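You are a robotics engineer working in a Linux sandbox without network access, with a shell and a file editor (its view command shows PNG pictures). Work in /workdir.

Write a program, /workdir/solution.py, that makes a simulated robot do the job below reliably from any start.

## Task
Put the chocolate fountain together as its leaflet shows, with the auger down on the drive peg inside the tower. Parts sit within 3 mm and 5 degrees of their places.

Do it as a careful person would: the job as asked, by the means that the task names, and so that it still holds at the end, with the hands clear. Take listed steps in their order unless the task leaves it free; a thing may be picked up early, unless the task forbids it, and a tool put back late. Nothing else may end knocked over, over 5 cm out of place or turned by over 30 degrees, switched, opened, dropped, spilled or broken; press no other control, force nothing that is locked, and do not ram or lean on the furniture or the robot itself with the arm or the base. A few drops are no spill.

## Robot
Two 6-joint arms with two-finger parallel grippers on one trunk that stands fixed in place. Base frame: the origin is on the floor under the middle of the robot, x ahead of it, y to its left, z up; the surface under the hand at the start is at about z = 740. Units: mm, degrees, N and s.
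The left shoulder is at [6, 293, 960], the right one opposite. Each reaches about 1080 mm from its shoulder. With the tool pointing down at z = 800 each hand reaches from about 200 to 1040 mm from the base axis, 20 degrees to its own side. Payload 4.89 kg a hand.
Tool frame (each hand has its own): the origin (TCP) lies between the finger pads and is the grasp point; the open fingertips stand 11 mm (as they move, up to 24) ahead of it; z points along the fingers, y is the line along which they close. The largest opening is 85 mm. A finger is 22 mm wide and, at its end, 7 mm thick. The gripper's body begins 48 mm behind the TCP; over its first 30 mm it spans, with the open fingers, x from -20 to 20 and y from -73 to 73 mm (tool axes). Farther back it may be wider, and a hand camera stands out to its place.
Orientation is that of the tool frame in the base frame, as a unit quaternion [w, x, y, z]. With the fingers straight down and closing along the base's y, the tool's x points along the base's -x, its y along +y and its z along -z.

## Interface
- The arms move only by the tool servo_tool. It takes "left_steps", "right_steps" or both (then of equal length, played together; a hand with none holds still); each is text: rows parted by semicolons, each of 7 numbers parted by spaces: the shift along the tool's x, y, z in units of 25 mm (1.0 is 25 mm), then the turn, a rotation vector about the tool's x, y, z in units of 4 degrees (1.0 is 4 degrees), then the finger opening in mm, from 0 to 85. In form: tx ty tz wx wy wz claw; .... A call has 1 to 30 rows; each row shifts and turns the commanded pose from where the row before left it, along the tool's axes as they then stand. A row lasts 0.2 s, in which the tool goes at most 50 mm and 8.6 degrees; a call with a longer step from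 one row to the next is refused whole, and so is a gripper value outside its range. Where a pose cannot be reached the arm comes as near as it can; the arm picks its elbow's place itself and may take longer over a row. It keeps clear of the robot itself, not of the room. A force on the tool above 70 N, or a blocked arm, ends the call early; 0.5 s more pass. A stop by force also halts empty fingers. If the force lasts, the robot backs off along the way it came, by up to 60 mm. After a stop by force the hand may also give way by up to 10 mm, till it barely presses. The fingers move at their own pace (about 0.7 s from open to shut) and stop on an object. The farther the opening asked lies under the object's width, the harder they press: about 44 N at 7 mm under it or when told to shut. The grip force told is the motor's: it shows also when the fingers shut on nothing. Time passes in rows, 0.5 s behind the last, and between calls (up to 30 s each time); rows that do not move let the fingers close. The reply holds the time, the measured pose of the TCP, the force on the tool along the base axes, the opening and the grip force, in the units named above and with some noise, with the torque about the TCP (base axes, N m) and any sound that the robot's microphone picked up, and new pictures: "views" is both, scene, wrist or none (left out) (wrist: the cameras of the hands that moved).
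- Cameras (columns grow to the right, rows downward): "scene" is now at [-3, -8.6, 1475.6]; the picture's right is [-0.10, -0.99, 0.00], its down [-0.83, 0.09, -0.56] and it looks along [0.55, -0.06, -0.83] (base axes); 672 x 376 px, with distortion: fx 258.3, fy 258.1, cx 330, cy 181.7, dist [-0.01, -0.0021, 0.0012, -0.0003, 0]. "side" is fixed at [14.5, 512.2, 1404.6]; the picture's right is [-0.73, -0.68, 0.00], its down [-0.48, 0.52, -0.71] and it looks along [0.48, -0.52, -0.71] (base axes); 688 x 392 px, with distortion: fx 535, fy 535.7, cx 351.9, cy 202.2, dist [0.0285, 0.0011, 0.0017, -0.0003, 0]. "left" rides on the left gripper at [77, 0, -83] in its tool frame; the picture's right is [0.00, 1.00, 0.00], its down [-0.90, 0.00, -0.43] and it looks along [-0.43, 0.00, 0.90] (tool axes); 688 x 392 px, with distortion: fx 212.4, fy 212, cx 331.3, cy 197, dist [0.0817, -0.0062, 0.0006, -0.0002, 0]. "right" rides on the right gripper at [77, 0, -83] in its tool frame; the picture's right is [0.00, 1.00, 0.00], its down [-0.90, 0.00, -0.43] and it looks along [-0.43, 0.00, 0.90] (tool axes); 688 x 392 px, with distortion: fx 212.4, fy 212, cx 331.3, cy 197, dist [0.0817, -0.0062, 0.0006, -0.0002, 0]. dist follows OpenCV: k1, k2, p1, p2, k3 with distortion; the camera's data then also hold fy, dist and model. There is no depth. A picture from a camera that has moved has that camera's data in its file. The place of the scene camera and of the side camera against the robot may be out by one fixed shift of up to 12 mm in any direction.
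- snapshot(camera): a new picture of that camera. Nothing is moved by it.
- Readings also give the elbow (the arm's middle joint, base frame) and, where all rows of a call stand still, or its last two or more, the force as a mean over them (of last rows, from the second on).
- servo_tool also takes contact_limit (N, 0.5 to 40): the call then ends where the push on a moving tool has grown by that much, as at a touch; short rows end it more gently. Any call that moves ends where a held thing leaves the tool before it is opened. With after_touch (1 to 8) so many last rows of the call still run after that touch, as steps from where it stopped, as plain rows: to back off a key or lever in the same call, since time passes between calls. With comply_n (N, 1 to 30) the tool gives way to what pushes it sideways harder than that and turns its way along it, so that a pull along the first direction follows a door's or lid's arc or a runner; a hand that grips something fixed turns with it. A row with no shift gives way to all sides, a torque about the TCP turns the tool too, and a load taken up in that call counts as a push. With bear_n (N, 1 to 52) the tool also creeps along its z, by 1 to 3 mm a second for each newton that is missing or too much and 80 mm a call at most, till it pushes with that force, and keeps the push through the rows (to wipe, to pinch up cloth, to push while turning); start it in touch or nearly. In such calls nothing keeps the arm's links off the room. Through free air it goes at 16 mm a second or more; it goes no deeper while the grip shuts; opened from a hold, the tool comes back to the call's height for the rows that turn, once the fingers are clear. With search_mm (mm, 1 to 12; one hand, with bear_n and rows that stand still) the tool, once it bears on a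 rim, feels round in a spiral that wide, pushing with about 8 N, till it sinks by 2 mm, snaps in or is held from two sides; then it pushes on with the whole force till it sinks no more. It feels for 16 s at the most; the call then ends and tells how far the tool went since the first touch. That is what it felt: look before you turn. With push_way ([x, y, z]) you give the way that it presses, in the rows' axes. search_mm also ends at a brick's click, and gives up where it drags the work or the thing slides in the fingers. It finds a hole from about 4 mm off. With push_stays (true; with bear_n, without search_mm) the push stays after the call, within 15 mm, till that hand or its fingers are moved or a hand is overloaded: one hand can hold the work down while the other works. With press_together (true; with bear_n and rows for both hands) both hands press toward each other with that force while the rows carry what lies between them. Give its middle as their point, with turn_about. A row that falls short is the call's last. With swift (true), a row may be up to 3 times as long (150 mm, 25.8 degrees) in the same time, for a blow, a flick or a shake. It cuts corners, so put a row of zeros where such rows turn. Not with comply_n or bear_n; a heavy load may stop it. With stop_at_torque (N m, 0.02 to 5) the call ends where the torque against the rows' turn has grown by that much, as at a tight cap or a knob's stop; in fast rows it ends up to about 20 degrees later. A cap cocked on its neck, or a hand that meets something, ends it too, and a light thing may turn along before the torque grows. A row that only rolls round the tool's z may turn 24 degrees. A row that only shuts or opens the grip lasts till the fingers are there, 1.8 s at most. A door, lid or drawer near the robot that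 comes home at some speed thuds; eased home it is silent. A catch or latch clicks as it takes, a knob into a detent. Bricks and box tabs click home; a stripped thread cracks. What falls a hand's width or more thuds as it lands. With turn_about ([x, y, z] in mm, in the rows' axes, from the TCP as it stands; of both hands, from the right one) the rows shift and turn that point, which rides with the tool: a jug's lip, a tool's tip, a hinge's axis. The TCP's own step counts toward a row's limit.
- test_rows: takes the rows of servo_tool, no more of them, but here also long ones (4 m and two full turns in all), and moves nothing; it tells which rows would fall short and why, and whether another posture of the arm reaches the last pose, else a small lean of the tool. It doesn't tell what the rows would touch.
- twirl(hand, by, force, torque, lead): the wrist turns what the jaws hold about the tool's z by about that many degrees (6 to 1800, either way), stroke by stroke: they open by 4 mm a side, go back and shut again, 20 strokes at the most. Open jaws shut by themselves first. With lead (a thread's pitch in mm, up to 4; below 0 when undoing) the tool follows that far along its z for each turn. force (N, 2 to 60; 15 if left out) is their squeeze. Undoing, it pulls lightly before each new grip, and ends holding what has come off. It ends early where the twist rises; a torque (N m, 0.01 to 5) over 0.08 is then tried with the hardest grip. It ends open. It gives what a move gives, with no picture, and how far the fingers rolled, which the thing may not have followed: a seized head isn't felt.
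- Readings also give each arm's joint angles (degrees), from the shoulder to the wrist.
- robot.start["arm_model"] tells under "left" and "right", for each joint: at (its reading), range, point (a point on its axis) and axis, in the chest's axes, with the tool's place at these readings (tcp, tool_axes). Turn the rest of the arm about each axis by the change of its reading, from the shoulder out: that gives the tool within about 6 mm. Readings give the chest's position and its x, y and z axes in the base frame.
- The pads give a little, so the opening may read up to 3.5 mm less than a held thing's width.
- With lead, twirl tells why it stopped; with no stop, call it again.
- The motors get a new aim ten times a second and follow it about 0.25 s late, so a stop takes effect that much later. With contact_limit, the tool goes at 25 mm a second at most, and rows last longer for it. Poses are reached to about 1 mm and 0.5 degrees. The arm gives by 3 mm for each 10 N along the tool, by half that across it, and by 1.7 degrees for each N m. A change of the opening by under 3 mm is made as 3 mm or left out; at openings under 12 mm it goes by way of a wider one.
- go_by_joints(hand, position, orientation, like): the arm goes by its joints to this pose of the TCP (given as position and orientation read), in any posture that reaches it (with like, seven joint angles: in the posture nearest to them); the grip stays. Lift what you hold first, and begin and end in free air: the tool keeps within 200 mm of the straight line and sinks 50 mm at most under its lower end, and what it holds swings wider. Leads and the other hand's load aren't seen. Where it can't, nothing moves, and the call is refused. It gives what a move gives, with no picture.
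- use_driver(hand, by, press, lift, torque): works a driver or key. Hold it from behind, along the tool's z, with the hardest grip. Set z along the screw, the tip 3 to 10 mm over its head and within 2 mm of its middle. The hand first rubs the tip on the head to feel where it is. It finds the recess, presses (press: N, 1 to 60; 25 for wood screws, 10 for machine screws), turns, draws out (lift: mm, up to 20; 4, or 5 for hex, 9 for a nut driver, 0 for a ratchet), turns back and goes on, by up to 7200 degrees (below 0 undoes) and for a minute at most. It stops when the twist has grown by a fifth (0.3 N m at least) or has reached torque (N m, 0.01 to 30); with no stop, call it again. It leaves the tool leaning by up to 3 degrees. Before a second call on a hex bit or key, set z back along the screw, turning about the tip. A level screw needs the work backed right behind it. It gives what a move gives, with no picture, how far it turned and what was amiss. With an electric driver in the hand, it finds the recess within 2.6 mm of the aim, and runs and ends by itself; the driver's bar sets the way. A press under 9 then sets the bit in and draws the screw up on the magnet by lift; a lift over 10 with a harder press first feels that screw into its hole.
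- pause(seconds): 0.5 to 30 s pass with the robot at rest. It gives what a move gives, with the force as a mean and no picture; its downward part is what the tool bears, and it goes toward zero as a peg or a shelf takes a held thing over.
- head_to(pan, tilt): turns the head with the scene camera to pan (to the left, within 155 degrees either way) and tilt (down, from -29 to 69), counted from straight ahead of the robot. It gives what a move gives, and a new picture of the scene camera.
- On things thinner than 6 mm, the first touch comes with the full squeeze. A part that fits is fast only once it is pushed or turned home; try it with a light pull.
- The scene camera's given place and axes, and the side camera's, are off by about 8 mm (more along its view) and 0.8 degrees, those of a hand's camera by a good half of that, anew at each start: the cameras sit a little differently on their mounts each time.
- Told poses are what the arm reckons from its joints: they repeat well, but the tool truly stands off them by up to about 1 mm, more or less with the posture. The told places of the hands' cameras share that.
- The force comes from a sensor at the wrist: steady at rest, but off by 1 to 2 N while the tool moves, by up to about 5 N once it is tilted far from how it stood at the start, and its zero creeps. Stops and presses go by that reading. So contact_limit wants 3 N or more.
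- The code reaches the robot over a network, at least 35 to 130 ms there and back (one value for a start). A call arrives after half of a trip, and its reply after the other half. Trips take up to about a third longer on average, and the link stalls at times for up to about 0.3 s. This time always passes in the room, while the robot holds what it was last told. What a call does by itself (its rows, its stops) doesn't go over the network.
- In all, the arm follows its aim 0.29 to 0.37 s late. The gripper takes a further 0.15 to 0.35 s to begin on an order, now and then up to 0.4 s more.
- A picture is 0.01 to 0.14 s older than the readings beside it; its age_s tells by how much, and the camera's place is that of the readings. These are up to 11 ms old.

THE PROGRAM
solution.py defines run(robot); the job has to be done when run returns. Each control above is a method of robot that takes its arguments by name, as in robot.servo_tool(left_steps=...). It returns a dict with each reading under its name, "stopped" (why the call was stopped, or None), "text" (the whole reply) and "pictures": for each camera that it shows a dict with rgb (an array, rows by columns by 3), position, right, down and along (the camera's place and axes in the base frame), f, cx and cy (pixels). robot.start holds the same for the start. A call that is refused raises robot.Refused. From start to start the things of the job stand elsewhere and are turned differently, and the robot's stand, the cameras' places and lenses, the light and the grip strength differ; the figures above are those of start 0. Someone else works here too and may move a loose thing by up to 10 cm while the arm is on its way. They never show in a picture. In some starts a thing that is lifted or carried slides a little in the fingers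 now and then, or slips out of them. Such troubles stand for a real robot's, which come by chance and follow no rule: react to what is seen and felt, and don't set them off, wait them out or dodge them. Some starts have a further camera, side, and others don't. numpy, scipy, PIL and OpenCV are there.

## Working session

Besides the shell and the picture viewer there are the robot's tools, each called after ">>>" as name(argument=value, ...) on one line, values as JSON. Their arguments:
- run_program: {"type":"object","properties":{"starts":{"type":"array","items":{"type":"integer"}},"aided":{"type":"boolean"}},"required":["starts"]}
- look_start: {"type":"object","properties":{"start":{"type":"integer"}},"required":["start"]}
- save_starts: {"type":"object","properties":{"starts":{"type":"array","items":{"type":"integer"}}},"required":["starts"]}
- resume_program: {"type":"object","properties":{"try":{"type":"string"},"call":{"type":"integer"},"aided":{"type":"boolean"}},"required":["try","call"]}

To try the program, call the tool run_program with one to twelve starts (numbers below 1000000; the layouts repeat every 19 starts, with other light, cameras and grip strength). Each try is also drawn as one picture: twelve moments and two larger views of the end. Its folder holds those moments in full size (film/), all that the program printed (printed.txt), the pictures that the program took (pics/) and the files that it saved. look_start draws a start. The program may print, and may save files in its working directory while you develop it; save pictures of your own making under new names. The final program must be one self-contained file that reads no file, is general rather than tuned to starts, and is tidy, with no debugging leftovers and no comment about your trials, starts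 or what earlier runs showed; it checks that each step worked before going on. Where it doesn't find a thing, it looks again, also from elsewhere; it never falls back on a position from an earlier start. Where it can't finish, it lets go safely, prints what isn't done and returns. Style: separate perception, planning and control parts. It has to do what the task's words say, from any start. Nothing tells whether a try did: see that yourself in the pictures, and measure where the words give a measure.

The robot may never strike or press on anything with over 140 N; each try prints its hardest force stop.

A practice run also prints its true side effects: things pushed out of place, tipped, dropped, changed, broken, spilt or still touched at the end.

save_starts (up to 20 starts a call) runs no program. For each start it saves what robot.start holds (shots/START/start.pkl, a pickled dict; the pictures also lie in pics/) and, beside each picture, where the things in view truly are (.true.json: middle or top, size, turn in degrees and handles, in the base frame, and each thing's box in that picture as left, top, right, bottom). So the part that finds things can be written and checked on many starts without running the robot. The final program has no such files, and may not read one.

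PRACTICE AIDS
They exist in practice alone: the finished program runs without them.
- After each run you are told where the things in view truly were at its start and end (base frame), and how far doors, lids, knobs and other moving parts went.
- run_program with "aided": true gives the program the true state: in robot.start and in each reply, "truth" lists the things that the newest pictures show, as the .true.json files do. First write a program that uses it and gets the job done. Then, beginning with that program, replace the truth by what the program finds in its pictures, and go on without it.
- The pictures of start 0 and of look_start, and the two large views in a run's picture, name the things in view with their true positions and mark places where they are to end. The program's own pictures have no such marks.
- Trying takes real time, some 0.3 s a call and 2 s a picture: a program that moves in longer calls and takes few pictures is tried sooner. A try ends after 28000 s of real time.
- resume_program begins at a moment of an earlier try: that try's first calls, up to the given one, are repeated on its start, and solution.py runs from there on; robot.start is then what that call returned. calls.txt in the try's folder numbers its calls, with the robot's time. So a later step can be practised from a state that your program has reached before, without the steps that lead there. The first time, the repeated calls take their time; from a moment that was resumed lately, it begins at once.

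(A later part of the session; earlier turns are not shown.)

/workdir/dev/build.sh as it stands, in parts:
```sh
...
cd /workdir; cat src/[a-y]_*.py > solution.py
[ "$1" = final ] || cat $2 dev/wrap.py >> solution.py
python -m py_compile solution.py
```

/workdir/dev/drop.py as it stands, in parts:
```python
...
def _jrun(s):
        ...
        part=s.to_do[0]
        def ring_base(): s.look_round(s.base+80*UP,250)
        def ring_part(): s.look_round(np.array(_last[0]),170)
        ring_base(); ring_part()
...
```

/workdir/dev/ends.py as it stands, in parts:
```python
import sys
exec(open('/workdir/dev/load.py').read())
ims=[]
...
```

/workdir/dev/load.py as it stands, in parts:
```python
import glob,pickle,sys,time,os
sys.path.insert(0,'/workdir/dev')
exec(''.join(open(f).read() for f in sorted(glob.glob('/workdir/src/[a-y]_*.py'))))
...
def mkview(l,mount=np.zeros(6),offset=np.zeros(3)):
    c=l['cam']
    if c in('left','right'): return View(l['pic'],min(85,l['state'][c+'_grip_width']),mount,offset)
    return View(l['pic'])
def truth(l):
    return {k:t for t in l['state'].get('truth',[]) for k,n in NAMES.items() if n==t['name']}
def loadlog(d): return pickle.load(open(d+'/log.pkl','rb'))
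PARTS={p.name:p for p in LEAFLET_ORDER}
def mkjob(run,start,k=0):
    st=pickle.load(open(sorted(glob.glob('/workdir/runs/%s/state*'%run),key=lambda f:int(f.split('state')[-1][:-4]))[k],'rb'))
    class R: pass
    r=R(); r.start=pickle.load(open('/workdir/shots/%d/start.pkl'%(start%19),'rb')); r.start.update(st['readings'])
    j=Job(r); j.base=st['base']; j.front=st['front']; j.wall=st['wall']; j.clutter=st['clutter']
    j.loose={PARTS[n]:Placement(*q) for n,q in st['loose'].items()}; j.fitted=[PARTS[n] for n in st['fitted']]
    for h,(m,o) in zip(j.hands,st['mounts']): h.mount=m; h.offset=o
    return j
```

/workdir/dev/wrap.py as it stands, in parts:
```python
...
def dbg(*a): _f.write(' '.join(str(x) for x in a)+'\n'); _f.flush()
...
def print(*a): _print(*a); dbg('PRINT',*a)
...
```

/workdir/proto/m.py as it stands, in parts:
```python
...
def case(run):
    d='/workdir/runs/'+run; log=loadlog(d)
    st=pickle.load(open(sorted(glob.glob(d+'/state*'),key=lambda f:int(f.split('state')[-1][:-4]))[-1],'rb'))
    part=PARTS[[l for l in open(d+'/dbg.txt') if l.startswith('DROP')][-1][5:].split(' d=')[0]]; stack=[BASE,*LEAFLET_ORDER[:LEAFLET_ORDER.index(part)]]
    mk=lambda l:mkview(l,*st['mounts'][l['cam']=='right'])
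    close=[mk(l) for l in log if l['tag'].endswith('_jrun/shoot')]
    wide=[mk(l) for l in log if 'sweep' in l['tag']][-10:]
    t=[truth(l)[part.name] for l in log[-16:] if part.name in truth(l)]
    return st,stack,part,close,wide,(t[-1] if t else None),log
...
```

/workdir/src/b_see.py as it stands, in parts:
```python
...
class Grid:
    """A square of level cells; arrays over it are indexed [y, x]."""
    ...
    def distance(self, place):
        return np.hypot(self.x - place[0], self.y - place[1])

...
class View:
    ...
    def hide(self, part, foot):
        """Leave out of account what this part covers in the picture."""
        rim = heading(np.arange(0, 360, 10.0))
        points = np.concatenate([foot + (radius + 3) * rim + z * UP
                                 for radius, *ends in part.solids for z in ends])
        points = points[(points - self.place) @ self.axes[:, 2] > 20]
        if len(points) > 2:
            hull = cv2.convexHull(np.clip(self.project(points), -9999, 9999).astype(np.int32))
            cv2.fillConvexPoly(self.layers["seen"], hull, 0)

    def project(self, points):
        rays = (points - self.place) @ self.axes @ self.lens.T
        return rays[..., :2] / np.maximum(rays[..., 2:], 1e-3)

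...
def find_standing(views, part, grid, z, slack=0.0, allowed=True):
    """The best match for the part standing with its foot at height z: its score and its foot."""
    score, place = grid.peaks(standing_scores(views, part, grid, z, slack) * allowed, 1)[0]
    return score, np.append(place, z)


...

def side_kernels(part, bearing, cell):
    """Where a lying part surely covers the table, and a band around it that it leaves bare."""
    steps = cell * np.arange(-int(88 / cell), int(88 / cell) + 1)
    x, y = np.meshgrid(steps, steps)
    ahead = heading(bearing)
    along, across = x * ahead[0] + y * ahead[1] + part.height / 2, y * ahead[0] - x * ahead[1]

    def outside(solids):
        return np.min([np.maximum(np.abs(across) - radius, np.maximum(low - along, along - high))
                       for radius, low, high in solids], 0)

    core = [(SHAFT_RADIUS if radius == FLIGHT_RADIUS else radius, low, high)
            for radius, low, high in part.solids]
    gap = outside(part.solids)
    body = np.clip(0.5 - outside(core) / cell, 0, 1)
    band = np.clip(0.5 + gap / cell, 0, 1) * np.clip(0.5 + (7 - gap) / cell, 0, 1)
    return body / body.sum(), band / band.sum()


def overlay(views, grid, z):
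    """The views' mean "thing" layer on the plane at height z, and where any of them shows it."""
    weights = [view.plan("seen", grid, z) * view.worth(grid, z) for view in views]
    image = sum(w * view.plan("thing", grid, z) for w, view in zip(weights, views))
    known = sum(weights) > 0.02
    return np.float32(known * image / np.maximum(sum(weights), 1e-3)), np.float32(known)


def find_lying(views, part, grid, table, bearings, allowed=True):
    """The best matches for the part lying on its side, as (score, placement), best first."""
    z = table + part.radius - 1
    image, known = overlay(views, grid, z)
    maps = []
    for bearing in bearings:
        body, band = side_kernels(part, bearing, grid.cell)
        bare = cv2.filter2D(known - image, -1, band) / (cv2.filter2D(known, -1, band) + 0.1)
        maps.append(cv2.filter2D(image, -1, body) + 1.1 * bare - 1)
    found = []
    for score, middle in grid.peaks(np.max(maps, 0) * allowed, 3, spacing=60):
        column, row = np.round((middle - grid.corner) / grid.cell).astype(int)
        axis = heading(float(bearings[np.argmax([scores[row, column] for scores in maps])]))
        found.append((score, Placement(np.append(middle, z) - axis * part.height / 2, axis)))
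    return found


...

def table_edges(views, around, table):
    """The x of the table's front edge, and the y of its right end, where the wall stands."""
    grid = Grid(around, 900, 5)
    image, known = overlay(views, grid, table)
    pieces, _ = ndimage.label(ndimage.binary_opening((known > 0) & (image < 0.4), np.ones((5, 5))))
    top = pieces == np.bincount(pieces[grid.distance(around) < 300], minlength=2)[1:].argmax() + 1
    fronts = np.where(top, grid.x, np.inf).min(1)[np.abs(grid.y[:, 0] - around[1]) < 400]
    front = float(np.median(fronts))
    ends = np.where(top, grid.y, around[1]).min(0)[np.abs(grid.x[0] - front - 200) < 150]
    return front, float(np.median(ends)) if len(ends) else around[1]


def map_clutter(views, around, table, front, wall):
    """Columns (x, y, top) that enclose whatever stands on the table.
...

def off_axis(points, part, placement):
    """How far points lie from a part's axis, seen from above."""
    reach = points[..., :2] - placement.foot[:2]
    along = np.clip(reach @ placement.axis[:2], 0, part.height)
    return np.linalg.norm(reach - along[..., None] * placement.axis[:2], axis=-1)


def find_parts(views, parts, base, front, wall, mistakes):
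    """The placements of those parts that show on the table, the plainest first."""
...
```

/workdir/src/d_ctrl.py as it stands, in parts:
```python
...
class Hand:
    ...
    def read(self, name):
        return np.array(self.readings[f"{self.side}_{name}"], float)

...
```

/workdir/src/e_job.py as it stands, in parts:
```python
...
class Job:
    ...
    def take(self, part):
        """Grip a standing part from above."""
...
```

View /tmp/v.png

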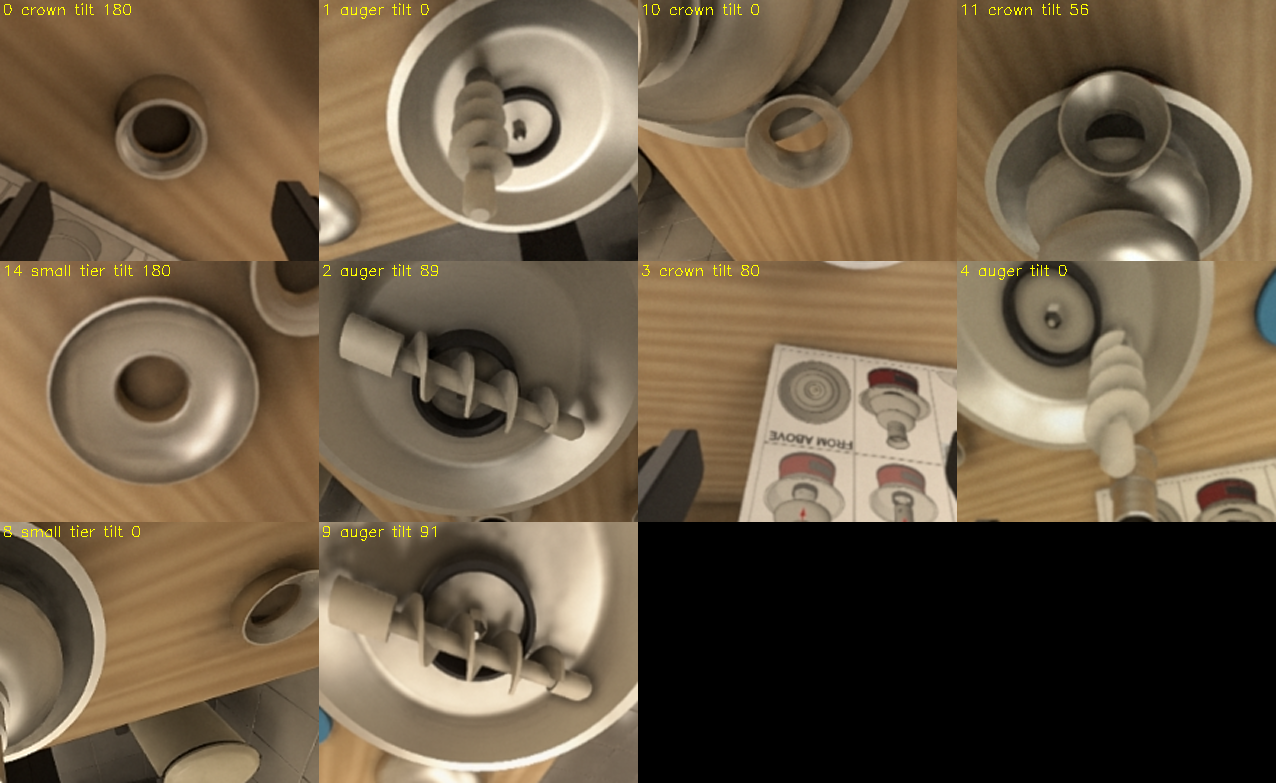

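```bash
cd /workdir; cp -r src src_v2; cd src; mv e_job.py f_job.py; mv d_ctrl.py e_ctrl.py; mv c_plan.py d_plan.py; cd ..
cat > dev/ed.py <<'E'
KEYS={'A':'src/a_head.py','B':'src/b_see.py','M':'src/c_match.py','C':'src/d_plan.py','D':'src/e_ctrl.py','E':'src/f_job.py','W':'dev/wrap.py'}
def _p(path):
    path=KEYS.get(path,path); return path if path.startswith('/') else '/workdir/'+path
def sub(path,old,new):
    path=_p(path); s=open(path).read()
    assert s.count(old)==1,(path,old,s.count(old))
    open(path,'w').write(s.replace(old,new))
def cut(path,first,last,new):
    """replace from `first` up to (not including) `last`"""
    path=_p(path); s=open(path).read()
    assert s.count(first)==1,(first,s.count(first))
    i=s.index(first); j=s.index(last,i+1) if last else len(s)
    open(path,'w').write(s[:i]+new+s[j:])
E
cat > src/a_head.py <<'E'
"""Put the chocolate fountain together: auger, tower, large tier, small tier, crown.

Lengths are in mm, angles in degrees and places in the robot's base frame.
The file has five parts: shapes, perception, planning, control and the job itself.
"""
from collections import Counter, namedtuple
from contextlib import suppress
from dataclasses import dataclass
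from functools import lru_cache
from itertools import product

import cv2
import numpy as np
from scipy import ndimage
from scipy.optimize import least_squares
from scipy.spatial import cKDTree
from scipy.spatial.transform import Rotation

# ======================================================================================
# Shapes
# ======================================================================================

NOMINAL_TABLE = 740.0
TALLEST = 280  # the leaflets are the tallest things on the table
UP = np.array([0.0, 0.0, 1.0])
FINGERS_DOWN = np.diag([-1.0, 1.0, -1.0])
CAMERA_PLACE = np.array([77.0, 0.0, -83.0])
CAMERA_AXES = np.array([[0.0, -0.902, -0.432], [1.0, 0.0, 0.0], [0.0, -0.432, 0.902]])
CAMERA_PITCH = 25.6
WIDEST = 85.0
HALF_FINGER = 11.0

# A round edge of a part. `layer` names the picture layer that shows it, and `rise` is +1 if that
# layer grows outward across the edge, -1 if it falls. `side` keeps only the arc whose outer wall
# faces the camera ("near") or only the rest ("far").
Ring = namedtuple("Ring", "radius height layer rise side", defaults=[None])

# A round stretch of a part that the fingers can span: the height up to which they may reach along
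# it, its width, and the angles from the part's axis at which the hand may come, the best first.
Hold = namedtuple("Hold", "limit width angles")


@dataclass(frozen=True)
class Part:
    """A part of the fountain. Heights count from its own foot."""
    name: str
    profile: tuple            # the corners (radius, height) of its cross-section
    rings: tuple = ()         # sharp edges, to measure its place by when it stands
    outline: tuple = ()       # rough edges that help to tell it from other things
    seat: float = 0.0         # its foot over the table once it is in place
    grip_width: float = 0.0
    grip_depth: float = 0.0   # how far the fingertips go down past its top to take it
    top_opening: float = 0.0  # the opening at which the fingertips can rest on its top
    holds: tuple = ()         # where it can be taken when it does not stand on the table
    righting: tuple = (0,)    # tilts from which it settles on its foot
    lying: float = 90.0       # another tilt at which it stays put

    @property
    def height(self):
        return max(height for _, height in self.profile)

    @property
    def radius(self):
        return FLIGHT_RADIUS if self is AUGER else max(radius for radius, _ in self.profile)

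    @property
    def grip_height(self):
        """The height of the TCP that takes it from above."""
        return self.height - self.grip_depth + finger_reach(self.grip_width)


def tier_profile(rim, neck, bore, shoulder, height):
    """A thin dome with a short neck on top."""
    arc = np.radians(np.linspace(20, 85, 9))
    out, up = ((wave - wave.min()) / np.ptp(wave) for wave in (np.cos(arc), np.sin(arc)))
    inner = tuple(zip(bore + (rim - 3 - bore) * out, (shoulder - 2.5) * up))
    outer = tuple(zip(neck + (rim - neck) * out, shoulder * up))
    return inner[::-1] + outer + ((neck, height), (bore, height), inner[-1])


BASE = Part("base", ((0, 0), (74, 0), (74, 68), (94, 94), (88, 94), (65, 68), (30.2, 68),
                     (30.2, 81.5), (25.4, 81.5), (25.4, 68), (0, 68)),
            rings=(Ring(94, 94, "tint", -1), Ring(30.2, 82.6, "gray", 1, "far"),
                   Ring(30.2, 68.6, "gray", 1, "near"), Ring(25.4, 68.7, "gray", -1, "far"),
                   Ring(25.4, 80.4, "gray", -1, "near")))
BOWL = Part("bowl", BASE.profile, rings=BASE.rings[:1])  # what stays in sight of the base
AUGER = Part("auger", ((0, 0), (10, 0), (10, 24), (5, 24), (5, 112), (7, 112), (7, 134), (0, 134)),
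             seat=68, grip_width=14, grip_depth=21,
             holds=(Hold(112, 14, (45, 55, 35, 20, 65)), Hold(24, 20, (95, 110, 130, 150))))
TOWER = Part("tower", ((22, 58), (22, 0), (25, 0), (25, 58), (22, 58), (22, 97), (18.5, 97),
                       (18.5, 136), (16.3, 136), (16.3, 97)),
             rings=(Ring(16.3, 136, "gray", 1),), outline=(Ring(18.5, 136, "tint", -1, "far"),),
             seat=68, grip_width=37.5, grip_depth=34, top_opening=24,
             holds=(Hold(104, 37.5, (45, 55, 35, 20, 65)), Hold(63, 44, (90, 75, 60)),
                    Hold(42, 50, (95, 110, 130))))
LARGE_TIER = Part("large tier", tier_profile(66, 26.5, 22.2, 29, 42),
                  rings=(Ring(22.2, 42, "gray", 1),), outline=(Ring(60, 10, "tint", -1),),
                  seat=100, grip_width=52.5, grip_depth=13, top_opening=49.5,
                  holds=(Hold(30, 52.5, (0, 20, 40, 55)),), righting=(0, 20, 35, 50), lying=180)
SMALL_TIER = Part("small tier", tier_profile(50, 23.2, 19, 22.5, 36),
                  rings=(Ring(19, 36, "gray", 1),), outline=(Ring(45, 8, "tint", -1),),
                  seat=146, grip_width=46, grip_depth=14, top_opening=43.5,
                  holds=(Hold(23.5, 46, (0, 20, 40, 55)),), righting=(0, 20, 35, 50), lying=180)
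CROWN = Part("crown", ((28, 28), (22, 15), (22, 0), (19, 0), (19, 11), (16, 11), (16, 14), (28, 28)),
             rings=(Ring(28, 28, "tint", -1),), outline=(Ring(16, 15, "gray", 1),),
             seat=192, grip_width=54.5, grip_depth=22, top_opening=44,
             holds=(Hold(13, 54.5, (0, 20, 40, 55, 70)), Hold(15, 44, (130, 120, 105))),
             righting=(0, 15, 30), lying=78)
FLIGHT_RADIUS, FLIGHT_START, FLIGHT_PITCH, FLIGHT_TURNS, FLIGHT_SLOPE = 15.5, 24.2, 24.6, 3.5, 20.0
SHAFT_RADIUS = 5.0
LEAFLET_ORDER = (AUGER, TOWER, LARGE_TIER, SMALL_TIER, CROWN)


class Placement(namedtuple("Placement", "foot axes", defaults=[np.eye(3)])):
    """Where a part is: the middle of its foot, and its own axes, with z toward its top."""

    @property
    def tilt(self):
        return angle_between(self.axes[:, 2], UP)

    def carry(self, points):
        """Points of the part, in the frame in which it is placed."""
        return self.foot + points @ self.axes.T

    def middle(self, part):
        return self.carry(part.height / 2 * UP)


def finger_reach(opening):
    """How far the fingertips stand ahead of the TCP: they swing forward as they shut."""
    return 11 + 0.93 * (np.sqrt(57.15 ** 2 - (opening / 2 - 4.93) ** 2) - 43.05)


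def turn(axis, degrees):
    """The rotation matrix, or matrices, for these turns about a unit vector."""
    return Rotation.from_rotvec(np.radians(degrees)[..., None] * np.asarray(axis)).as_matrix()


def heading(degrees):
    """The level unit vectors at these angles from the base's x."""
    angle = np.radians(degrees)
    return np.stack([np.cos(angle), np.sin(angle), np.zeros_like(angle)], -1)


def unit(vectors):
    return vectors / np.maximum(np.linalg.norm(vectors, axis=-1, keepdims=True), 1e-9)


def angle_between(a, b):
    return float(np.degrees(np.arccos(np.clip(a @ b, -1, 1))))


def frame_along(axis, toward):
    """Axes whose z is this unit vector and whose x points, as nearly as it can, the other way."""
    across = unit(np.cross(axis, toward + np.array([1e-4, 2e-4, 0.0])))
    return np.stack([np.cross(across, axis), across, axis], -1)


def apart(a, b):
    """Distance between two places, seen from above."""
    return float(np.hypot(a[0] - b[0], a[1] - b[1]))


def thinned(points, cell):
    """The indices of one point out of each cell of this size."""
    return np.unique(np.round(points / cell) @ 1000.0 ** np.arange(points.shape[1]), True)[1]


Skin = namedtuple("Skin", "points normals creases tangents")


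@lru_cache
def skin(part, step=0.7):
    """Points all over a part with their normals, and along its sharp edges with their tangents."""
    def circle(radius):
        return heading(np.arange(0, 360, np.degrees(step / max(radius, 1))))

    corners = np.array(part.profile, float)
    slopes = unit(np.diff(corners, axis=0))
    points, normals, creases, tangents = [], [], [], []
    for first, last, (outward, upward) in zip(corners, corners[1:], slopes):
        for radius, height in np.linspace(first, last, int(apart(first, last) / step) + 2):
            points.append(radius * circle(radius) + height * UP)
            normals.append(upward * circle(radius) - outward * UP)
    sharp = np.concatenate([[True], (slopes[1:] * slopes[:-1]).sum(1) < 0.8, [True]])
    for radius, height in corners[sharp & (corners[:, 0] > 0)]:
        creases.append(radius * circle(radius) + height * UP)
        tangents.append(np.cross(UP, circle(radius)))
    if part is AUGER:
        turns = np.arange(0, FLIGHT_TURNS, step / (2 * np.pi * FLIGHT_RADIUS))
        out, rise = heading(360 * turns), np.outer(FLIGHT_START + FLIGHT_PITCH * turns, UP)
        for radius in np.arange(SHAFT_RADIUS, FLIGHT_RADIUS, step):
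            points.append(radius * out + rise)
            normals.append(np.full(out.shape, np.nan))  # only its rim shows as an edge
        creases.append(FLIGHT_RADIUS * out + rise)
        tangents.append(unit(np.gradient(creases[-1], axis=0)))
    return Skin(*(np.float32(np.vstack(rows)) for rows in (points, normals, creases, tangents)))


@lru_cache
def hull(part):
    """A few points that stand in for a part's surface."""
    points = np.vstack([skin(part).creases, skin(part).points])
    return points[thinned(points, 12 if part.radius > 30 else 9)]


class Fountain:
    """The base and the parts on it, as distances over radius and height."""
    SIZE = 400

    def __init__(self, foot, fitted):
        self.foot, self.parts = foot, (BASE, *fitted)
        solid = np.zeros((self.SIZE, self.SIZE), np.uint8)
        for part in fitted:
            for x, y, z in np.vstack([skin(part).creases, skin(part).points[::7]]):
                solid[round(part.seat + z), :round(np.hypot(x, y)) + 1] = 1
        cv2.fillPoly(solid, [np.round(BASE.profile).astype(np.int32)], 1)
        self.distances = np.float32(ndimage.distance_transform_edt(1 - solid)
                                    - ndimage.distance_transform_edt(solid))

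    @property
    def top(self):
        return max(part.seat + part.height for part in self.parts)

    def placements(self):
        return {part: Placement(self.foot + part.seat * UP) for part in self.parts}

    def gaps(self, radii, heights):
        """The distances to the fountain, below 0 inside it, from places given by its own axis."""
        return self.distances[tuple(np.clip(values + 0.5, 0, self.SIZE - 1).astype(np.int32)
                                    for values in (heights, radii))]
E
cat > src/c_match.py <<'E'


# ---- a part in any pose, by the edges that it shows

EDGE_WAYS = 8       # edges are sorted by their direction in the picture
OUTLINE_POINTS = 64
# Steps that home in on a pose: the picture's blur (pixels), the shift and the turn tried.
HOMING = ((3, 3, 7), (3, 2, 5), (1.6, 1.5, 4), (1.6, 1, 2.5), (0.9, 0.7, 2), (0.9, 0.4, 1))


def depth_map(pixels, depths, shape):
    """The depth of the nearest surface at each pixel, where the surface is well inside its rim."""
    nearest = np.full(shape, 9999, np.float32)
    columns, rows = np.round(np.clip(pixels, -9, 9999)).astype(int).T
    inside = (columns >= 0) & (columns < shape[1]) & (rows >= 0) & (rows < shape[0]) & (depths > 20)
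    np.minimum.at(nearest, (rows[inside], columns[inside]), depths[inside])
    return cv2.dilate(cv2.erode(nearest, np.ones((2, 2))), np.ones((4, 4)), anchor=(1, 1))


def visible_edges(part, camera, spacing):
    """Points on the edges that a part shows to a camera placed in its frame, with their tangents."""
    points, normals, creases, tangents = skin(part)
    rays, ahead = points - np.float32(camera), part.height / 2 * UP - camera
    grazing = np.abs((unit(rays) * normals).sum(1)) < 0.07
    edges = np.vstack([creases, points[grazing]])
    tangents = np.vstack([tangents, unit(np.cross(normals[grazing], rays[grazing]))])
    axes = np.float32(frame_along(unit(ahead), UP))

    def picture(sights):
        sights = sights @ axes
        return 150 + sights[:, :2] / sights[:, 2:] * 0.9 * np.linalg.norm(ahead), sights[:, 2]

    pixels, depths = picture(edges - camera)
    columns, rows = np.round(np.clip(pixels, 0, 299)).astype(int).T
    shown = np.flatnonzero(depths < depth_map(*picture(rays), (300, 300))[rows, columns] + 1.5)
    shown = shown[thinned(pixels[shown], spacing)]
    return edges[shown], tangents[shown]


@lru_cache
def outlines(part):
    """Pairs of points along the part's visible edges, counted from its middle.

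    They are indexed by the camera's angle from the part's axis and round it, in steps of 10 degrees.
    """
    chance, middle = np.random.default_rng(0), part.height / 2 * UP
    table = np.zeros((18, 36, OUTLINE_POINTS, 2, 3), np.float32)
    for polar, around in product(range(18), range(36)):
        if around and part is not AUGER:
            table[polar, around] = table[polar, 0] @ turn(UP, 10 * around).T
            continue
        camera = middle + 250 * turn(UP, 10 * around + 5) @ turn([0, 1, 0], 10 * polar + 5) @ UP
        points, tangents = visible_edges(part, camera, 2)
        picked = np.resize(chance.permutation(len(points)), OUTLINE_POINTS)
        table[polar, around] = np.stack([points, points + tangents], 1)[picked] - middle
    return table.reshape(18, 36, -1, 3)


def edge_way(across, down):
    return np.rint(np.arctan2(down, across) * (EDGE_WAYS / np.pi)).astype(np.int32) % EDGE_WAYS


class EdgeView:
    """The thin edges in a view, by direction, less those of the things that are known."""

    def __init__(self, view, known):
        self.place, self.to_picture = view.place, np.float32(view.lens @ view.axes.T)
        self.edges, self.blurred = self._trace(view), {}
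        points = np.vstack([at.carry(skin(part).points) for part, at in known.items()])
        self.depths = depth_map(view.project(points), (points - view.place) @ view.axes[:, 2],
                                self.edges.shape[1:])
        self.depths[view.layers["seen"] < 0.5] = self.depths[[0, -1]] = self.depths[:, [0, -1]] = 0
        explained = np.zeros(self.edges.shape, np.float32)
        for part, at in known.items():
            points, tangents = visible_edges(part, (view.place - at.foot) @ at.axes, 0.7)
            pairs = at.carry(np.stack([points, points + tangents], 1)) - view.place
            cells, shown = self._cells(pairs @ self.to_picture.T)
            explained.flat[cells[shown]] = 1
        self.edges *= 1 - 0.8 * ndimage.maximum_filter(explained, (3, 5, 5), mode="wrap")

    @staticmethod
    def _trace(view):
        images = [cv2.GaussianBlur(image, (0, 0), 0.7)
                  for image in (1.25 * np.log(view.layers["gray"] + 0.25), view.layers["tint"])]
        slopes = np.array([[cv2.Sobel(image, -1, *order) / 8 for order in ((1, 0), (0, 1))]
                           for image in images])
        normals = np.float32(heading(90 + np.arange(EDGE_WAYS) * 180 / EDGE_WAYS)[:, :2])
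        strengths = np.linalg.norm(np.einsum("wc,lcyx->lwyx", normals, slopes), axis=0)
        ridges = np.array([strength - np.maximum(*(
            cv2.warpAffine(strength, np.column_stack([np.eye(2), step * normal]), strength.shape[::-1])
            for step in (-1.5, 1.5))) for strength, normal in zip(strengths, normals)]).clip(0)
        ridges *= np.clip(1 - 2 * np.roll(strengths, EDGE_WAYS // 2, 0) / (strengths + 1e-6), 0, 1)
        return ridges ** 2 / (ridges ** 2 + 0.01 ** 2)

    def _cells(self, pairs):
        """For pairs of picture points (u, v, 1) * depth: the cells of `edges`, and which show."""
        depths = np.maximum(pairs[..., 2], 1)
        u, v = pairs[..., 0] / depths, pairs[..., 1] / depths
        height, width = self.depths.shape
        pixels = (np.clip(v[..., 0] + 0.5, 0, height - 1).astype(np.int32) * width
                  + np.clip(u[..., 0] + 0.5, 0, width - 1).astype(np.int32))
        ways = edge_way(u[..., 1] - u[..., 0], v[..., 1] - v[..., 0])
        return ways * self.depths.size + pixels, depths[..., 0] < self.depths.take(pixels) + 0.5

    def match(self, part, middles, axes, blur, count):
        """For each pose: how well the part's edges are found, and the share of them in sight."""
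        if blur not in self.blurred:
            self.blurred[blur] = max(1, blur / 1.5) * np.array(
                [cv2.GaussianBlur(image, (0, 0), blur) - cv2.GaussianBlur(image, (0, 0), 2.5 * blur + 2)
                 for image in self.edges])
        sights = np.float32(middles - self.place)
        x, y, z = -np.einsum("ni,nij->jn", sights, axes)
        polar = np.degrees(np.arctan2(np.hypot(x, y), z)).astype(int).clip(0, 179) // 10
        around = np.floor(np.degrees(np.arctan2(y, x)) / 10).astype(int)
        points = (outlines(part)[polar, around, :2 * count] @ (self.to_picture @ axes).swapaxes(1, 2)
                  + (sights @ self.to_picture.T)[:, None])
        cells, shown = self._cells(points.reshape(len(middles), count, 2, 3))
        return (self.blurred[blur].take(cells) * shown).mean(1), shown.mean(1)


def pose_scores(views, part, middles, axes, blur, count=OUTLINE_POINTS):
    """The views' joint score for each pose of the part."""
    scores = []
    for first in range(0, len(middles), 4000):
        batch = slice(first, first + 4000)
        found, shown = np.array([view.match(part, middles[batch], axes[batch], blur, count)
                                 for view in views]).swapaxes(0, 1)
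        scores.append(JOINT(found, shown))
    return np.concatenate(scores)


def JOINT(found, shown):
    return found.sum(0) / (shown.sum(0) + 0.3 * len(shown))


def home_in(views, part, middles, axes, chance, tries):
    """Move each pose toward the best of many small changes, in ever finer steps."""
    ease = np.array([1, 1, 2.5 * (part is AUGER)]) * 40 / np.hypot(part.radius, part.height / 2)
    for blur, shift, angle in HOMING:
        shifts, spins = chance.normal(size=(2, len(middles), tries, 3))
        shifts, spins = shift * shifts, np.radians(angle) * ease * spins
        turned = np.repeat(axes, tries, 0) @ Rotation.from_rotvec(spins.reshape(-1, 3)).as_matrix()
        scores = pose_scores(views, part, (middles[:, None] + shifts).reshape(-1, 3),
                             np.float32(turned), blur).reshape(len(middles), tries, 1)
        weights = np.exp((scores - scores.max(1, keepdims=True))
                         / (0.35 * scores.std(1, keepdims=True) + 1e-6))
        weights /= weights.sum(1, keepdims=True)
        middles = middles + (weights * shifts).sum(1)
        axes = np.float32(axes @ Rotation.from_rotvec((weights * spins).sum(1)).as_matrix())
    return pose_scores(views, part, middles, axes, HOMING[-1][0]), middles, axes


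def all_ways(count=300):
    """Axes whose z points up, down and evenly in all other directions."""
    heights = 1 - 2 * (np.arange(count) + 0.5) / count
    spiral = np.sqrt(1 - heights ** 2)[:, None] * heading(137.508 * np.arange(count))
    return np.float32(frame_along(np.vstack([UP, -UP, spiral + np.outer(heights, UP)]), UP))


def rests_on_table(part, places):
    """Poses (middles, axes) in which the part touches the table at these places."""
    ways = all_ways()
    heights = -((hull(part) - part.height / 2 * UP) @ ways[:, 2].T).min(0)
    return (places[:, None] + np.outer(heights, UP)).reshape(-1, 3), np.tile(ways, (len(places), 1, 1))


def rests_on_fountain(part, fountain, step=6):
    """Poses (middles, axes) in which the part is borne by the fountain, or by it and the table."""
    ways = all_ways()
    points = np.float32(hull(part) - part.height / 2 * UP) @ ways.swapaxes(1, 2)
    reaches = points @ np.float32(heading(np.arange(0, 360, 45.0))).T
    rests = [(0, part.seat + part.height / 2 + excess, 0) for excess in range(0, 41, 4)]
    for radius in range(0, int(BASE.radius + max(part.radius, part.height / 2)), step):
        radii = np.hypot(points[..., 0] + radius, points[..., 1])
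        for height in range(12, int(fountain.top + part.height), 4):
            gaps = np.minimum(fountain.gaps(radii, points[..., 2] + height), points[..., 2] + height)
            near = np.flatnonzero(np.abs(gaps.min(1) + 0.5) < 3)
            support = np.where(gaps[near, :, None] < 6.5, reaches[near], -99).max(1).min(1)
            rests += [(radius, height, way) for way in near[support > -3]]
    rests = np.array(rests)
    radii, heights, indices = np.repeat(rests, (2 * np.pi * (rests[:, 0] + 15) / step).astype(int), 0).T
    around = np.degrees(np.cumsum(step / (radii + 15)))
    return (fountain.foot + radii[:, None] * heading(around) + np.outer(heights, UP),
            np.float32(turn(UP, around)) @ ways[indices.astype(int)])


def find_anyhow(views, part, middles, axes, blur):
    """The best matches for the part, starting from these poses, as (score, placement)."""
    chance = np.random.default_rng(len(middles))
    if part is AUGER:
        axes = axes @ np.float32(turn(UP, chance.uniform(0, 360, len(axes))))
    for count, kept in ((16, 60000), (OUTLINE_POINTS, 5000)):
        best = np.argsort(-pose_scores(views, part, middles, axes, blur, count))[:kept]
        middles, axes = middles[best], axes[best]
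    best = np.sort(thinned(np.column_stack([middles, 20 * axes[:, :, 2]]), 12))[:100]
    scores, middles, axes = home_in(views, part, middles[best], axes[best], chance, 40)
    best = np.repeat(np.argsort(-scores)[:12], 4)
    ends = np.tile([np.eye(3), np.eye(3), turn([1, 0, 0], 180), turn([0, 1, 0], 180)], (12, 1, 1))
    scores, middles, axes = home_in(views, part, middles[best], np.float32(axes[best] @ ends),
                                    chance, 100)
    return [(float(scores[at]), Placement(middles[at] - part.height / 2 * axes[at, :, 2], axes[at]))
            for at in np.argsort(-scores)]
E
cat > /tmp/e.py <<'E'
exec(open('/workdir/dev/ed.py').read())
sub('B','''                                 for radius, *ends in part.solids for z in ends])''','''                                 for radius, z in part.profile])''')
sub('B','foot + (radius + 3) * rim + z * UP','foot + (max(radius, FLIGHT_RADIUS) + 3) * rim + z * UP')
cut('B','def side_kernels','def overlay','')
cut('B','def find_lying','def table_edges','')
cut('B','def off_axis',None,'''def find_parts(views, parts, base, front, wall):
    """The placements of those parts that show standing on the table, the plainest first."""
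    grid, found = Grid(base, 520, 2), {}
    for part in sorted(parts, key=lambda part: (part is AUGER, part is CROWN, -part.radius)):
        allowed = (grid.x > front) & (grid.y > wall + 10) & (grid.distance(base) > 76 + part.radius / 2)
        for other, placement in found.items():
            allowed &= grid.distance(placement.foot) > other.radius + part.radius / 2
        score, foot = find_standing(views, part, grid, base[2], allowed=allowed)
        if score > 0.52:
            found[part] = Placement(foot)
    return found
''')
E
python /tmp/e.py
cat > dev/cases.py <<'E'
exec(open('/workdir/dev/load.py').read())
def case(run):
    d='/workdir/runs/'+run; log=loadlog(d)
    st=pickle.load(open(sorted(glob.glob(d+'/state*'),key=lambda f:int(f.split('state')[-1][:-4]))[-1],'rb'))
    part=PARTS[[l for l in open(d+'/dbg.txt') if l.startswith('DROP')][-1][5:].split(' d=')[0]]
    F=Fountain(st['base'],LEAFLET_ORDER[:LEAFLET_ORDER.index(part)])
    mk=lambda l:mkview(l,*st['mounts'][l['cam']=='right'])
    V={k:[mk(l) for l in log if t in l['tag']][-10:] for k,t in dict(old='_jrun/shoot',wide='sweep',base='ring_base',part='ring_part').items()}
    T={}
    for l in log[-19:]: T.update(truth(l))
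    known=F.placements()
    for p in LEAFLET_ORDER[LEAFLET_ORDER.index(part)+1:]:
        if p.name in T and T[p.name]['tilt']<2: known[p]=Placement(np.array([*T[p.name]['centre'][:2],st['base'][2]]))
    return st,F,known,part,V,T.get(part.name)
def draw(view,part,pl,half=95,S=260,extra=None):
    mid=pl.middle(part)
    z=unit(mid-view.place); x=unit(np.cross(view.axes[:,1],z)); y=np.cross(z,x); D=np.linalg.norm(mid-view.place)
    g=(np.arange(S)-S/2)*2*half/S; px=view.project(mid+g[None,:,None]*x+g[:,None,None]*y).astype(np.float32)
    im=cv2.remap(view.layers['gray'] if extra is None else extra,px,None,cv2.INTER_CUBIC); im=cv2.cvtColor(np.uint8(np.clip(im*130,0,255)),cv2.COLOR_GRAY2BGR)
    P,_=visible_edges(part,(view.place-pl.foot)@pl.axes,2.5); q=pl.carry(P)-view.place
    for a in (np.stack([q@x,q@y],1)/(q@z)[:,None]*D*S/2/half+S/2): cv2.circle(im,tuple(map(int,np.round(a))),0,(0,0,255),-1)
    return im
def report(tag,part,res,t,extra=''):
    C=np.array(t['centre']) if t else np.zeros(3); s=np.array([r[0] for r in res]); m=np.array([r[1].middle(part) for r in res]); tilt=np.array([r[1].tilt for r in res])
    err=np.linalg.norm(m-C,axis=1); good=(err<7)&(abs(tilt-(t['tilt'] if t else 0))<12)
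    print('%-22s %-10s %s best %.3f'%(tag,part.name,'ok ' if good[0] else 'BAD',s[0]),(m[0]-C).round(1),'%.0f/%s'%(tilt[0],t and t['tilt']),'good %.3f bad %.3f far %.3f'%(s[good].max(initial=0),s[~good].max(initial=0),s[err>30].max(initial=0)),extra,flush=True)
E
cat > /tmp/t4.py <<'E'
exec(open('/workdir/dev/cases.py').read())
for a in sys.argv[1:]:
    run,kind=a.split(':'); st,F,known,part,V,t=case(run.replace('_','_start')); t0=time.time(); base=st['base']; views=V[kind]
    E=[EdgeView(v,known) for v in views]; t1=time.time()
    mids,axes=rests_on_fountain(part,F)
    if kind=='wide':
        cols=map_clutter(views,base,base[2],st['front'],st['wall']); g=Grid(base,450,7); P=np.column_stack([g.x.ravel(),g.y.ravel()])
        P=P[cKDTree(cols[:,:2]).query(P)[0]<9]
    elif kind=='base': P=np.zeros((0,2))
    else:
        C=np.array(t['centre'])+[11,-8,0]; g=Grid(C,40,5); P=np.column_stack([g.x.ravel(),g.y.ravel()])
        k=np.linalg.norm(mids-C,axis=1)<50; mids,axes=mids[k],axes[k]
    P=P[np.linalg.norm(P-base[:2],axis=1)>94+part.radius/2]
    m2,a2=rests_on_table(part,np.column_stack([P,np.full(len(P),base[2])])); t2=time.time()
    res=find_anyhow(E,part,np.vstack([mids,m2]),np.vstack([axes,a2]),2 if kind=='wide' else 3)
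    report(a+' %d'%len(views),part,res,t,'n %dk+%dk t %.1f %.1f %.1f'%(len(mids)/1e3,len(m2)/1e3,t1-t0,t2-t1,time.time()-t2))
E
export OMP_NUM_THREADS=1 OPENBLAS_NUM_THREADS=1; python /tmp/t4.py 016_{1,4,2,9,10,11,14,3,8}:base  > /tmp/o1.txt 2>&1 & python /tmp/t4.py 016_{1,4,2,9,10,11,14}:part 014_{0,1,12,14,17,2,3,7,8}:old > /tmp/o2.txt 2>&1; wait; cat /tmp/o1.txt /tmp/o2.txt
```

```text
016_1:base 4           auger      ok  best 0.128 [-1.9 -0.3 -0.3] 1/0 good 0.128 bad 0.105 far 0.037 n 1226k+0k t 0.7 1.2 8.0
016_4:base 4           auger      ok  best 0.114 [ 0.3  0.7 -0.4] 0/0 good 0.114 bad 0.108 far 0.040 n 1226k+0k t 0.6 1.2 6.5
016_2:base 4           auger      ok  best 0.137 [ 0.9 -0.9  2.4] 89/89 good 0.137 bad 0.107 far 0.000 n 1226k+0k t 0.6 1.3 6.6
016_9:base 4           auger      ok  best 0.114 [-1.2 -1.9  0.9] 91/91 good 0.114 bad 0.075 far 0.000 n 1226k+0k t 0.6 1.2 6.4
016_10:base 4          crown      ok  best 0.137 [-1.1 -0.   1.1] 1/0 good 0.137 bad 0.045 far 0.000 n 940k+0k t 0.6 0.6 4.8
016_11:base 4          crown      ok  best 0.111 [0.5 2.6 0. ] 58/56 good 0.111 bad 0.051 far 0.000 n 940k+0k t 0.6 0.6 4.6
016_14:base 4          small tier BAD best 0.046 [-132.2  199.9   12.5] 137/180 good 0.000 bad 0.046 far 0.046 n 625k+0k t 0.6 0.8 3.7
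016_3:base 4           crown      BAD best 0.046 [-346.2   37.6   47.6] 70/80 good 0.000 bad 0.046 far 0.046 n 940k+0k t 0.6 0.6 4.8
016_8:base 4           small tier BAD best 0.055 [680.  571.2 773.6] 54/0 good 0.000 bad 0.055 far 0.055 n 625k+0k t 0.6 0.9 3.7
016_1:part 4           auger      ok  best 0.113 [-0.9 -0.4  1.7] 0/0 good 0.113 bad 0.097 far 0.038 n 68k+0k t 0.7 1.3 3.3
016_4:part 4           auger      ok  best 0.108 [ 0.8  1.  -3.7] 0/0 good 0.108 bad 0.081 far 0.025 n 48k+0k t 0.6 1.3 1.7
016_2:part 4           auger      ok  best 0.131 [ 1.4 -1.5  1.2] 90/89 good 0.131 bad 0.095 far 0.000 n 89k+0k t 0.6 1.2 1.9
016_9:part 4           auger      ok  best 0.114 [-0.4 -1.5  0.1] 92/91 good 0.114 bad 0.095 far 0.000 n 92k+0k t 0.6 1.1 2.0
016_10:part 4          crown      ok  best 0.130 [-1.1 -0.7  1.1] 2/0 good 0.130 bad 0.035 far 0.000 n 99k+35k t 0.6 0.7 2.1
016_11:part 4          crown      ok  best 0.100 [0.3 1.2 0.5] 58/56 good 0.100 bad 0.064 far 0.000 n 107k+18k t 0.6 0.6 2.0
016_14:part 4          small tier ok  best 0.114 [ 1.  -1.   1.6] 180/180 good 0.114 bad 0.046 far 0.000 n 0k+87k t 0.5 0.9 2.0
014_0:old 6            tower      ok  best 0.098 [-0.5  0.4 -0.2] 78/76 good 0.098 bad 0.063 far 0.000 n 124k+13k t 0.8 2.6 3.1
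014_1:old 6            large tier ok  best 0.099 [-0.7 -1.3 -0.4] 60/61 good 0.099 bad 0.026 far 0.000 n 34k+29k t 0.8 1.5 2.8
014_12:old 6           auger      ok  best 0.117 [ 1.5  0.7 -4.8] 1/0 good 0.117 bad 0.109 far 0.051 n 74k+3k t 0.9 1.1 2.9
014_14:old 6           small tier ok  best 0.127 [0.5 1.4 1.7] 176/180 good 0.127 bad 0.084 far 0.000 n 10k+85k t 0.9 0.8 2.7
014_17:old 6           large tier ok  best 0.119 [-1.2 -1.8 -2.4] 177/180 good 0.119 bad 0.108 far 0.000 n 0k+87k t 0.8 1.4 2.6
014_2:old 6            auger      ok  best 0.114 [-0.7 -0.1  3.1] 91/90 good 0.114 bad 0.101 far 0.000 n 0k+87k t 1.0 1.2 2.9
014_3:old 6            large tier ok  best 0.164 [-0.8 -1.   1.2] 178/180 good 0.164 bad 0.048 far 0.000 n 7k+85k t 0.8 1.5 2.7
014_7:old 6            crown      BAD best 0.072 [ 27.2   2.3 -48.4] 109/55 good 0.000 bad 0.072 far 0.072 n 105k+24k t 0.9 0.6 2.8
014_8:old 6            small tier ok  best 0.086 [-0.   0.9 -1.4] 66/66 good 0.086 bad 0.064 far 0.000 n 61k+1k t 0.9 0.8 2.5
```

```bash
cd /workdir; cat > /tmp/e.py <<'E'
exec(open('/workdir/dev/ed.py').read())
sub('M','''    ease = np.array([1, 1, 2.5 * (part is AUGER)]) * 40 / np.hypot(part.radius, part.height / 2)
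''','''    ease = np.array([1, 1, 16 * (part is AUGER)]) * 40 / np.hypot(part.radius, part.height / 2)
''')
sub('M','''        turned = np.repeat''','''        shifts += spins[..., 2:] * axes[:, None, :, 2] * FLIGHT_PITCH / (2 * np.pi)  # as a screw goes
        turned = np.repeat''')
sub('M','''    best = np.repeat(np.argsort(-scores)[:12], 4)
    ends = np.tile([np.eye(3), np.eye(3), turn([1, 0, 0], 180), turn([0, 1, 0], 180)], (12, 1, 1))
''','''    best = np.repeat(np.argsort(-scores)[:15], 3)
    ends = turn([0, 1, 0], np.resize([0, 0, 180], len(best)))  # either end may be the foot
''')
sub('/tmp/t4.py',"    report(a","""    if kind=='wide':
        seen=[]
        for s,p in res:
            if all(apart(p.middle(part),q)>40 for _,q in seen): seen.append((s,p.middle(part)))
        print('      ',[(round(s,3),int(np.linalg.norm(q-t['centre']))) for s,q in seen[:5]])
    report(a""")
E
python /tmp/e.py; export OMP_NUM_THREADS=1 OPENBLAS_NUM_THREADS=1; (python /tmp/t4.py 016_{1,4,2,9}:base 016_{1,4}:part 014_{12,2}:old; python /tmp/t4.py 014_{0,1,12,14,17,2,3,7,8,16}:wide)  > /tmp/o1.txt 2>&1 & python /tmp/t4.py 016_{0,1,4,2,9,10,11,14,3,7,12}:wide > /tmp/o2.txt 2>&1; wait; cat /tmp/o1.txt /tmp/o2.txt
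```

```text
016_1:base 4           auger      ok  best 0.124 [-1.9 -0.2 -0.7] 1/0 good 0.124 bad 0.101 far 0.038 n 1226k+0k t 0.7 1.4 8.2
016_4:base 4           auger      ok  best 0.113 [0.3 0.7 1.4] 1/0 good 0.113 bad 0.104 far 0.039 n 1226k+0k t 0.6 1.2 6.4
016_2:base 4           auger      ok  best 0.138 [ 1.1 -0.9  2.3] 89/89 good 0.138 bad 0.000 far 0.000 n 1226k+0k t 0.6 1.1 6.4
016_9:base 4           auger      ok  best 0.111 [-0.7 -1.6  0.6] 91/91 good 0.111 bad 0.075 far 0.000 n 1226k+0k t 0.6 1.2 6.5
016_1:part 4           auger      ok  best 0.114 [-0.9 -0.2  1.5] 0/0 good 0.114 bad 0.087 far 0.030 n 68k+0k t 0.6 1.2 2.0
016_4:part 4           auger      ok  best 0.111 [ 1.   0.9 -3.7] 1/0 good 0.111 bad 0.080 far 0.022 n 48k+0k t 0.7 1.3 1.7
014_12:old 6           auger      ok  best 0.120 [ 1.3  0.7 -4. ] 1/0 good 0.120 bad 0.103 far 0.042 n 74k+3k t 0.9 1.1 2.9
014_2:old 6            auger      ok  best 0.129 [ 1.5 -2.4  2.3] 90/90 good 0.129 bad 0.100 far 0.000 n 0k+87k t 0.9 1.2 2.9
       [(0.099, 2), (0.086, 409), (0.077, 309), (0.073, 283), (0.067, 230)]
014_0:wide 10          tower      ok  best 0.099 [ 0.9  0.9 -2.5] 76/76 good 0.099 bad 0.086 far 0.086 n 1050k+1197k t 1.4 2.5 23.6
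       [(0.105, 2), (0.075, 336)]
014_1:wide 10          large tier ok  best 0.105 [-0.4 -0.3 -2.8] 60/61 good 0.105 bad 0.075 far 0.075 n 823k+924k t 1.5 1.6 18.4
       [(0.079, 2), (0.051, 291), (0.048, 323), (0.038, 446)]
014_12:wide 10         auger      ok  best 0.079 [ 2.4 -0.2 -0.4] 1/0 good 0.079 bad 0.063 far 0.051 n 1226k+943k t 1.4 1.1 24.6
       [(0.096, 2), (0.075, 268), (0.064, 317), (0.061, 283), (0.053, 303)]
014_14:wide 10         small tier ok  best 0.096 [2.  0.3 1.1] 175/180 good 0.096 bad 0.075 far 0.075 n 625k+1182k t 1.4 0.8 16.8
       [(0.143, 3), (0.084, 416), (0.082, 471)]
014_17:wide 10         large tier ok  best 0.143 [-0.4 -2.2 -2.1] 178/180 good 0.143 bad 0.084 far 0.084 n 823k+1101k t 1.3 1.4 18.9
       [(0.125, 1), (0.05, 424)]
014_2:wide 10          auger      ok  best 0.125 [ 1.  -0.1 -1.1] 90/90 good 0.125 bad 0.062 far 0.050 n 1226k+1290k t 1.4 1.2 25.6
       [(0.054, 380), (0.05, 332), (0.047, 354), (0.047, 338), (0.044, 325)]
014_3:wide 10          large tier BAD best 0.054 [ 327.4 -189.8   37.6] 105/180 good 0.000 bad 0.054 far 0.054 n 823k+1022k t 1.3 1.4 18.0
       [(0.096, 208), (0.09, 226), (0.08, 201), (0.076, 219)]
014_7:wide 10          crown      BAD best 0.096 [172.1  74.3 -90.5] 67/55 good 0.000 bad 0.096 far 0.096 n 940k+1097k t 1.4 0.6 18.9
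       [(0.074, 247), (0.072, 1), (0.067, 317), (0.063, 239), (0.06, 244)]
014_8:wide 10          small tier BAD best 0.074 [232.4  43.9 -74.6] 72/66 good 0.072 bad 0.074 far 0.074 n 625k+855k t 1.2 0.8 15.2
       [(0.067, 512), (0.062, 525), (0.058, 580), (0.057, 617), (0.051, 504)]
014_16:wide 10         small tier BAD best 0.067 [467.7 207.4  20.1] 87/88 good 0.000 bad 0.067 far 0.067 n 625k+952k t 1.2 0.8 15.2
       [(0.136, 1), (0.095, 161), (0.094, 92)]
016_0:wide 10          crown      ok  best 0.136 [-0.1  0.1 -2. ] 179/180 good 0.136 bad 0.095 far 0.095 n 940k+943k t 1.5 0.7 18.8
       [(0.078, 1), (0.05, 336), (0.05, 402), (0.042, 387), (0.041, 331)]
016_1:wide 10          auger      ok  best 0.078 [-0.1 -0.6 -1. ] 1/0 good 0.078 bad 0.064 far 0.050 n 1226k+778k t 1.4 1.1 25.0
       [(0.112, 3), (0.048, 267), (0.047, 449), (0.042, 389), (0.04, 261)]
016_4:wide 10          auger      ok  best 0.112 [ 2.   1.5 -2.2] 1/0 good 0.112 bad 0.085 far 0.048 n 1226k+1203k t 1.6 1.1 27.3
       [(0.102, 3)]
016_2:wide 10          auger      ok  best 0.102 [ 2.2 -1.3 -1.7] 89/89 good 0.102 bad 0.067 far 0.000 n 1226k+1284k t 1.7 1.2 27.9
       [(0.076, 3)]
016_9:wide 10          auger      ok  best 0.076 [ 1.1 -1.9 -2.7] 92/91 good 0.076 bad 0.055 far 0.000 n 1226k+810k t 1.4 1.2 21.6
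       [(0.135, 2)]
016_10:wide 10         crown      ok  best 0.135 [ 1.2 -0.8 -2. ] 4/0 good 0.135 bad 0.039 far 0.000 n 940k+774k t 1.3 0.6 16.4
       [(0.108, 341), (0.106, 328), (0.104, 373)]
016_11:wide 10         crown      BAD best 0.108 [322.   77.1 -85.1] 60/56 good 0.000 bad 0.108 far 0.108 n 940k+983k t 1.4 0.6 18.0
       [(0.096, 4), (0.077, 301), (0.075, 305), (0.059, 260), (0.055, 422)]
016_14:wide 10         small tier ok  best 0.096 [ 3.5 -1.3 -3. ] 176/180 good 0.096 bad 0.077 far 0.077 n 625k+1171k t 1.4 0.8 17.8
       [(0.095, 323), (0.089, 246), (0.087, 118)]
016_3:wide 10          crown      BAD best 0.095 [  2.4 323.1  -6.6] 67/80 good 0.000 bad 0.095 far 0.095 n 940k+1105k t 1.4 0.6 18.9
Traceback (most recent call last):
  File "/tmp/t4.py", line 20, in <module>
    print('      ',[(round(s,3),int(np.linalg.norm(q-t['centre']))) for s,q in seen[:5]])
                                                     ~^^^^^^^^^^
TypeError: 'NoneType' object is not subscriptable
```

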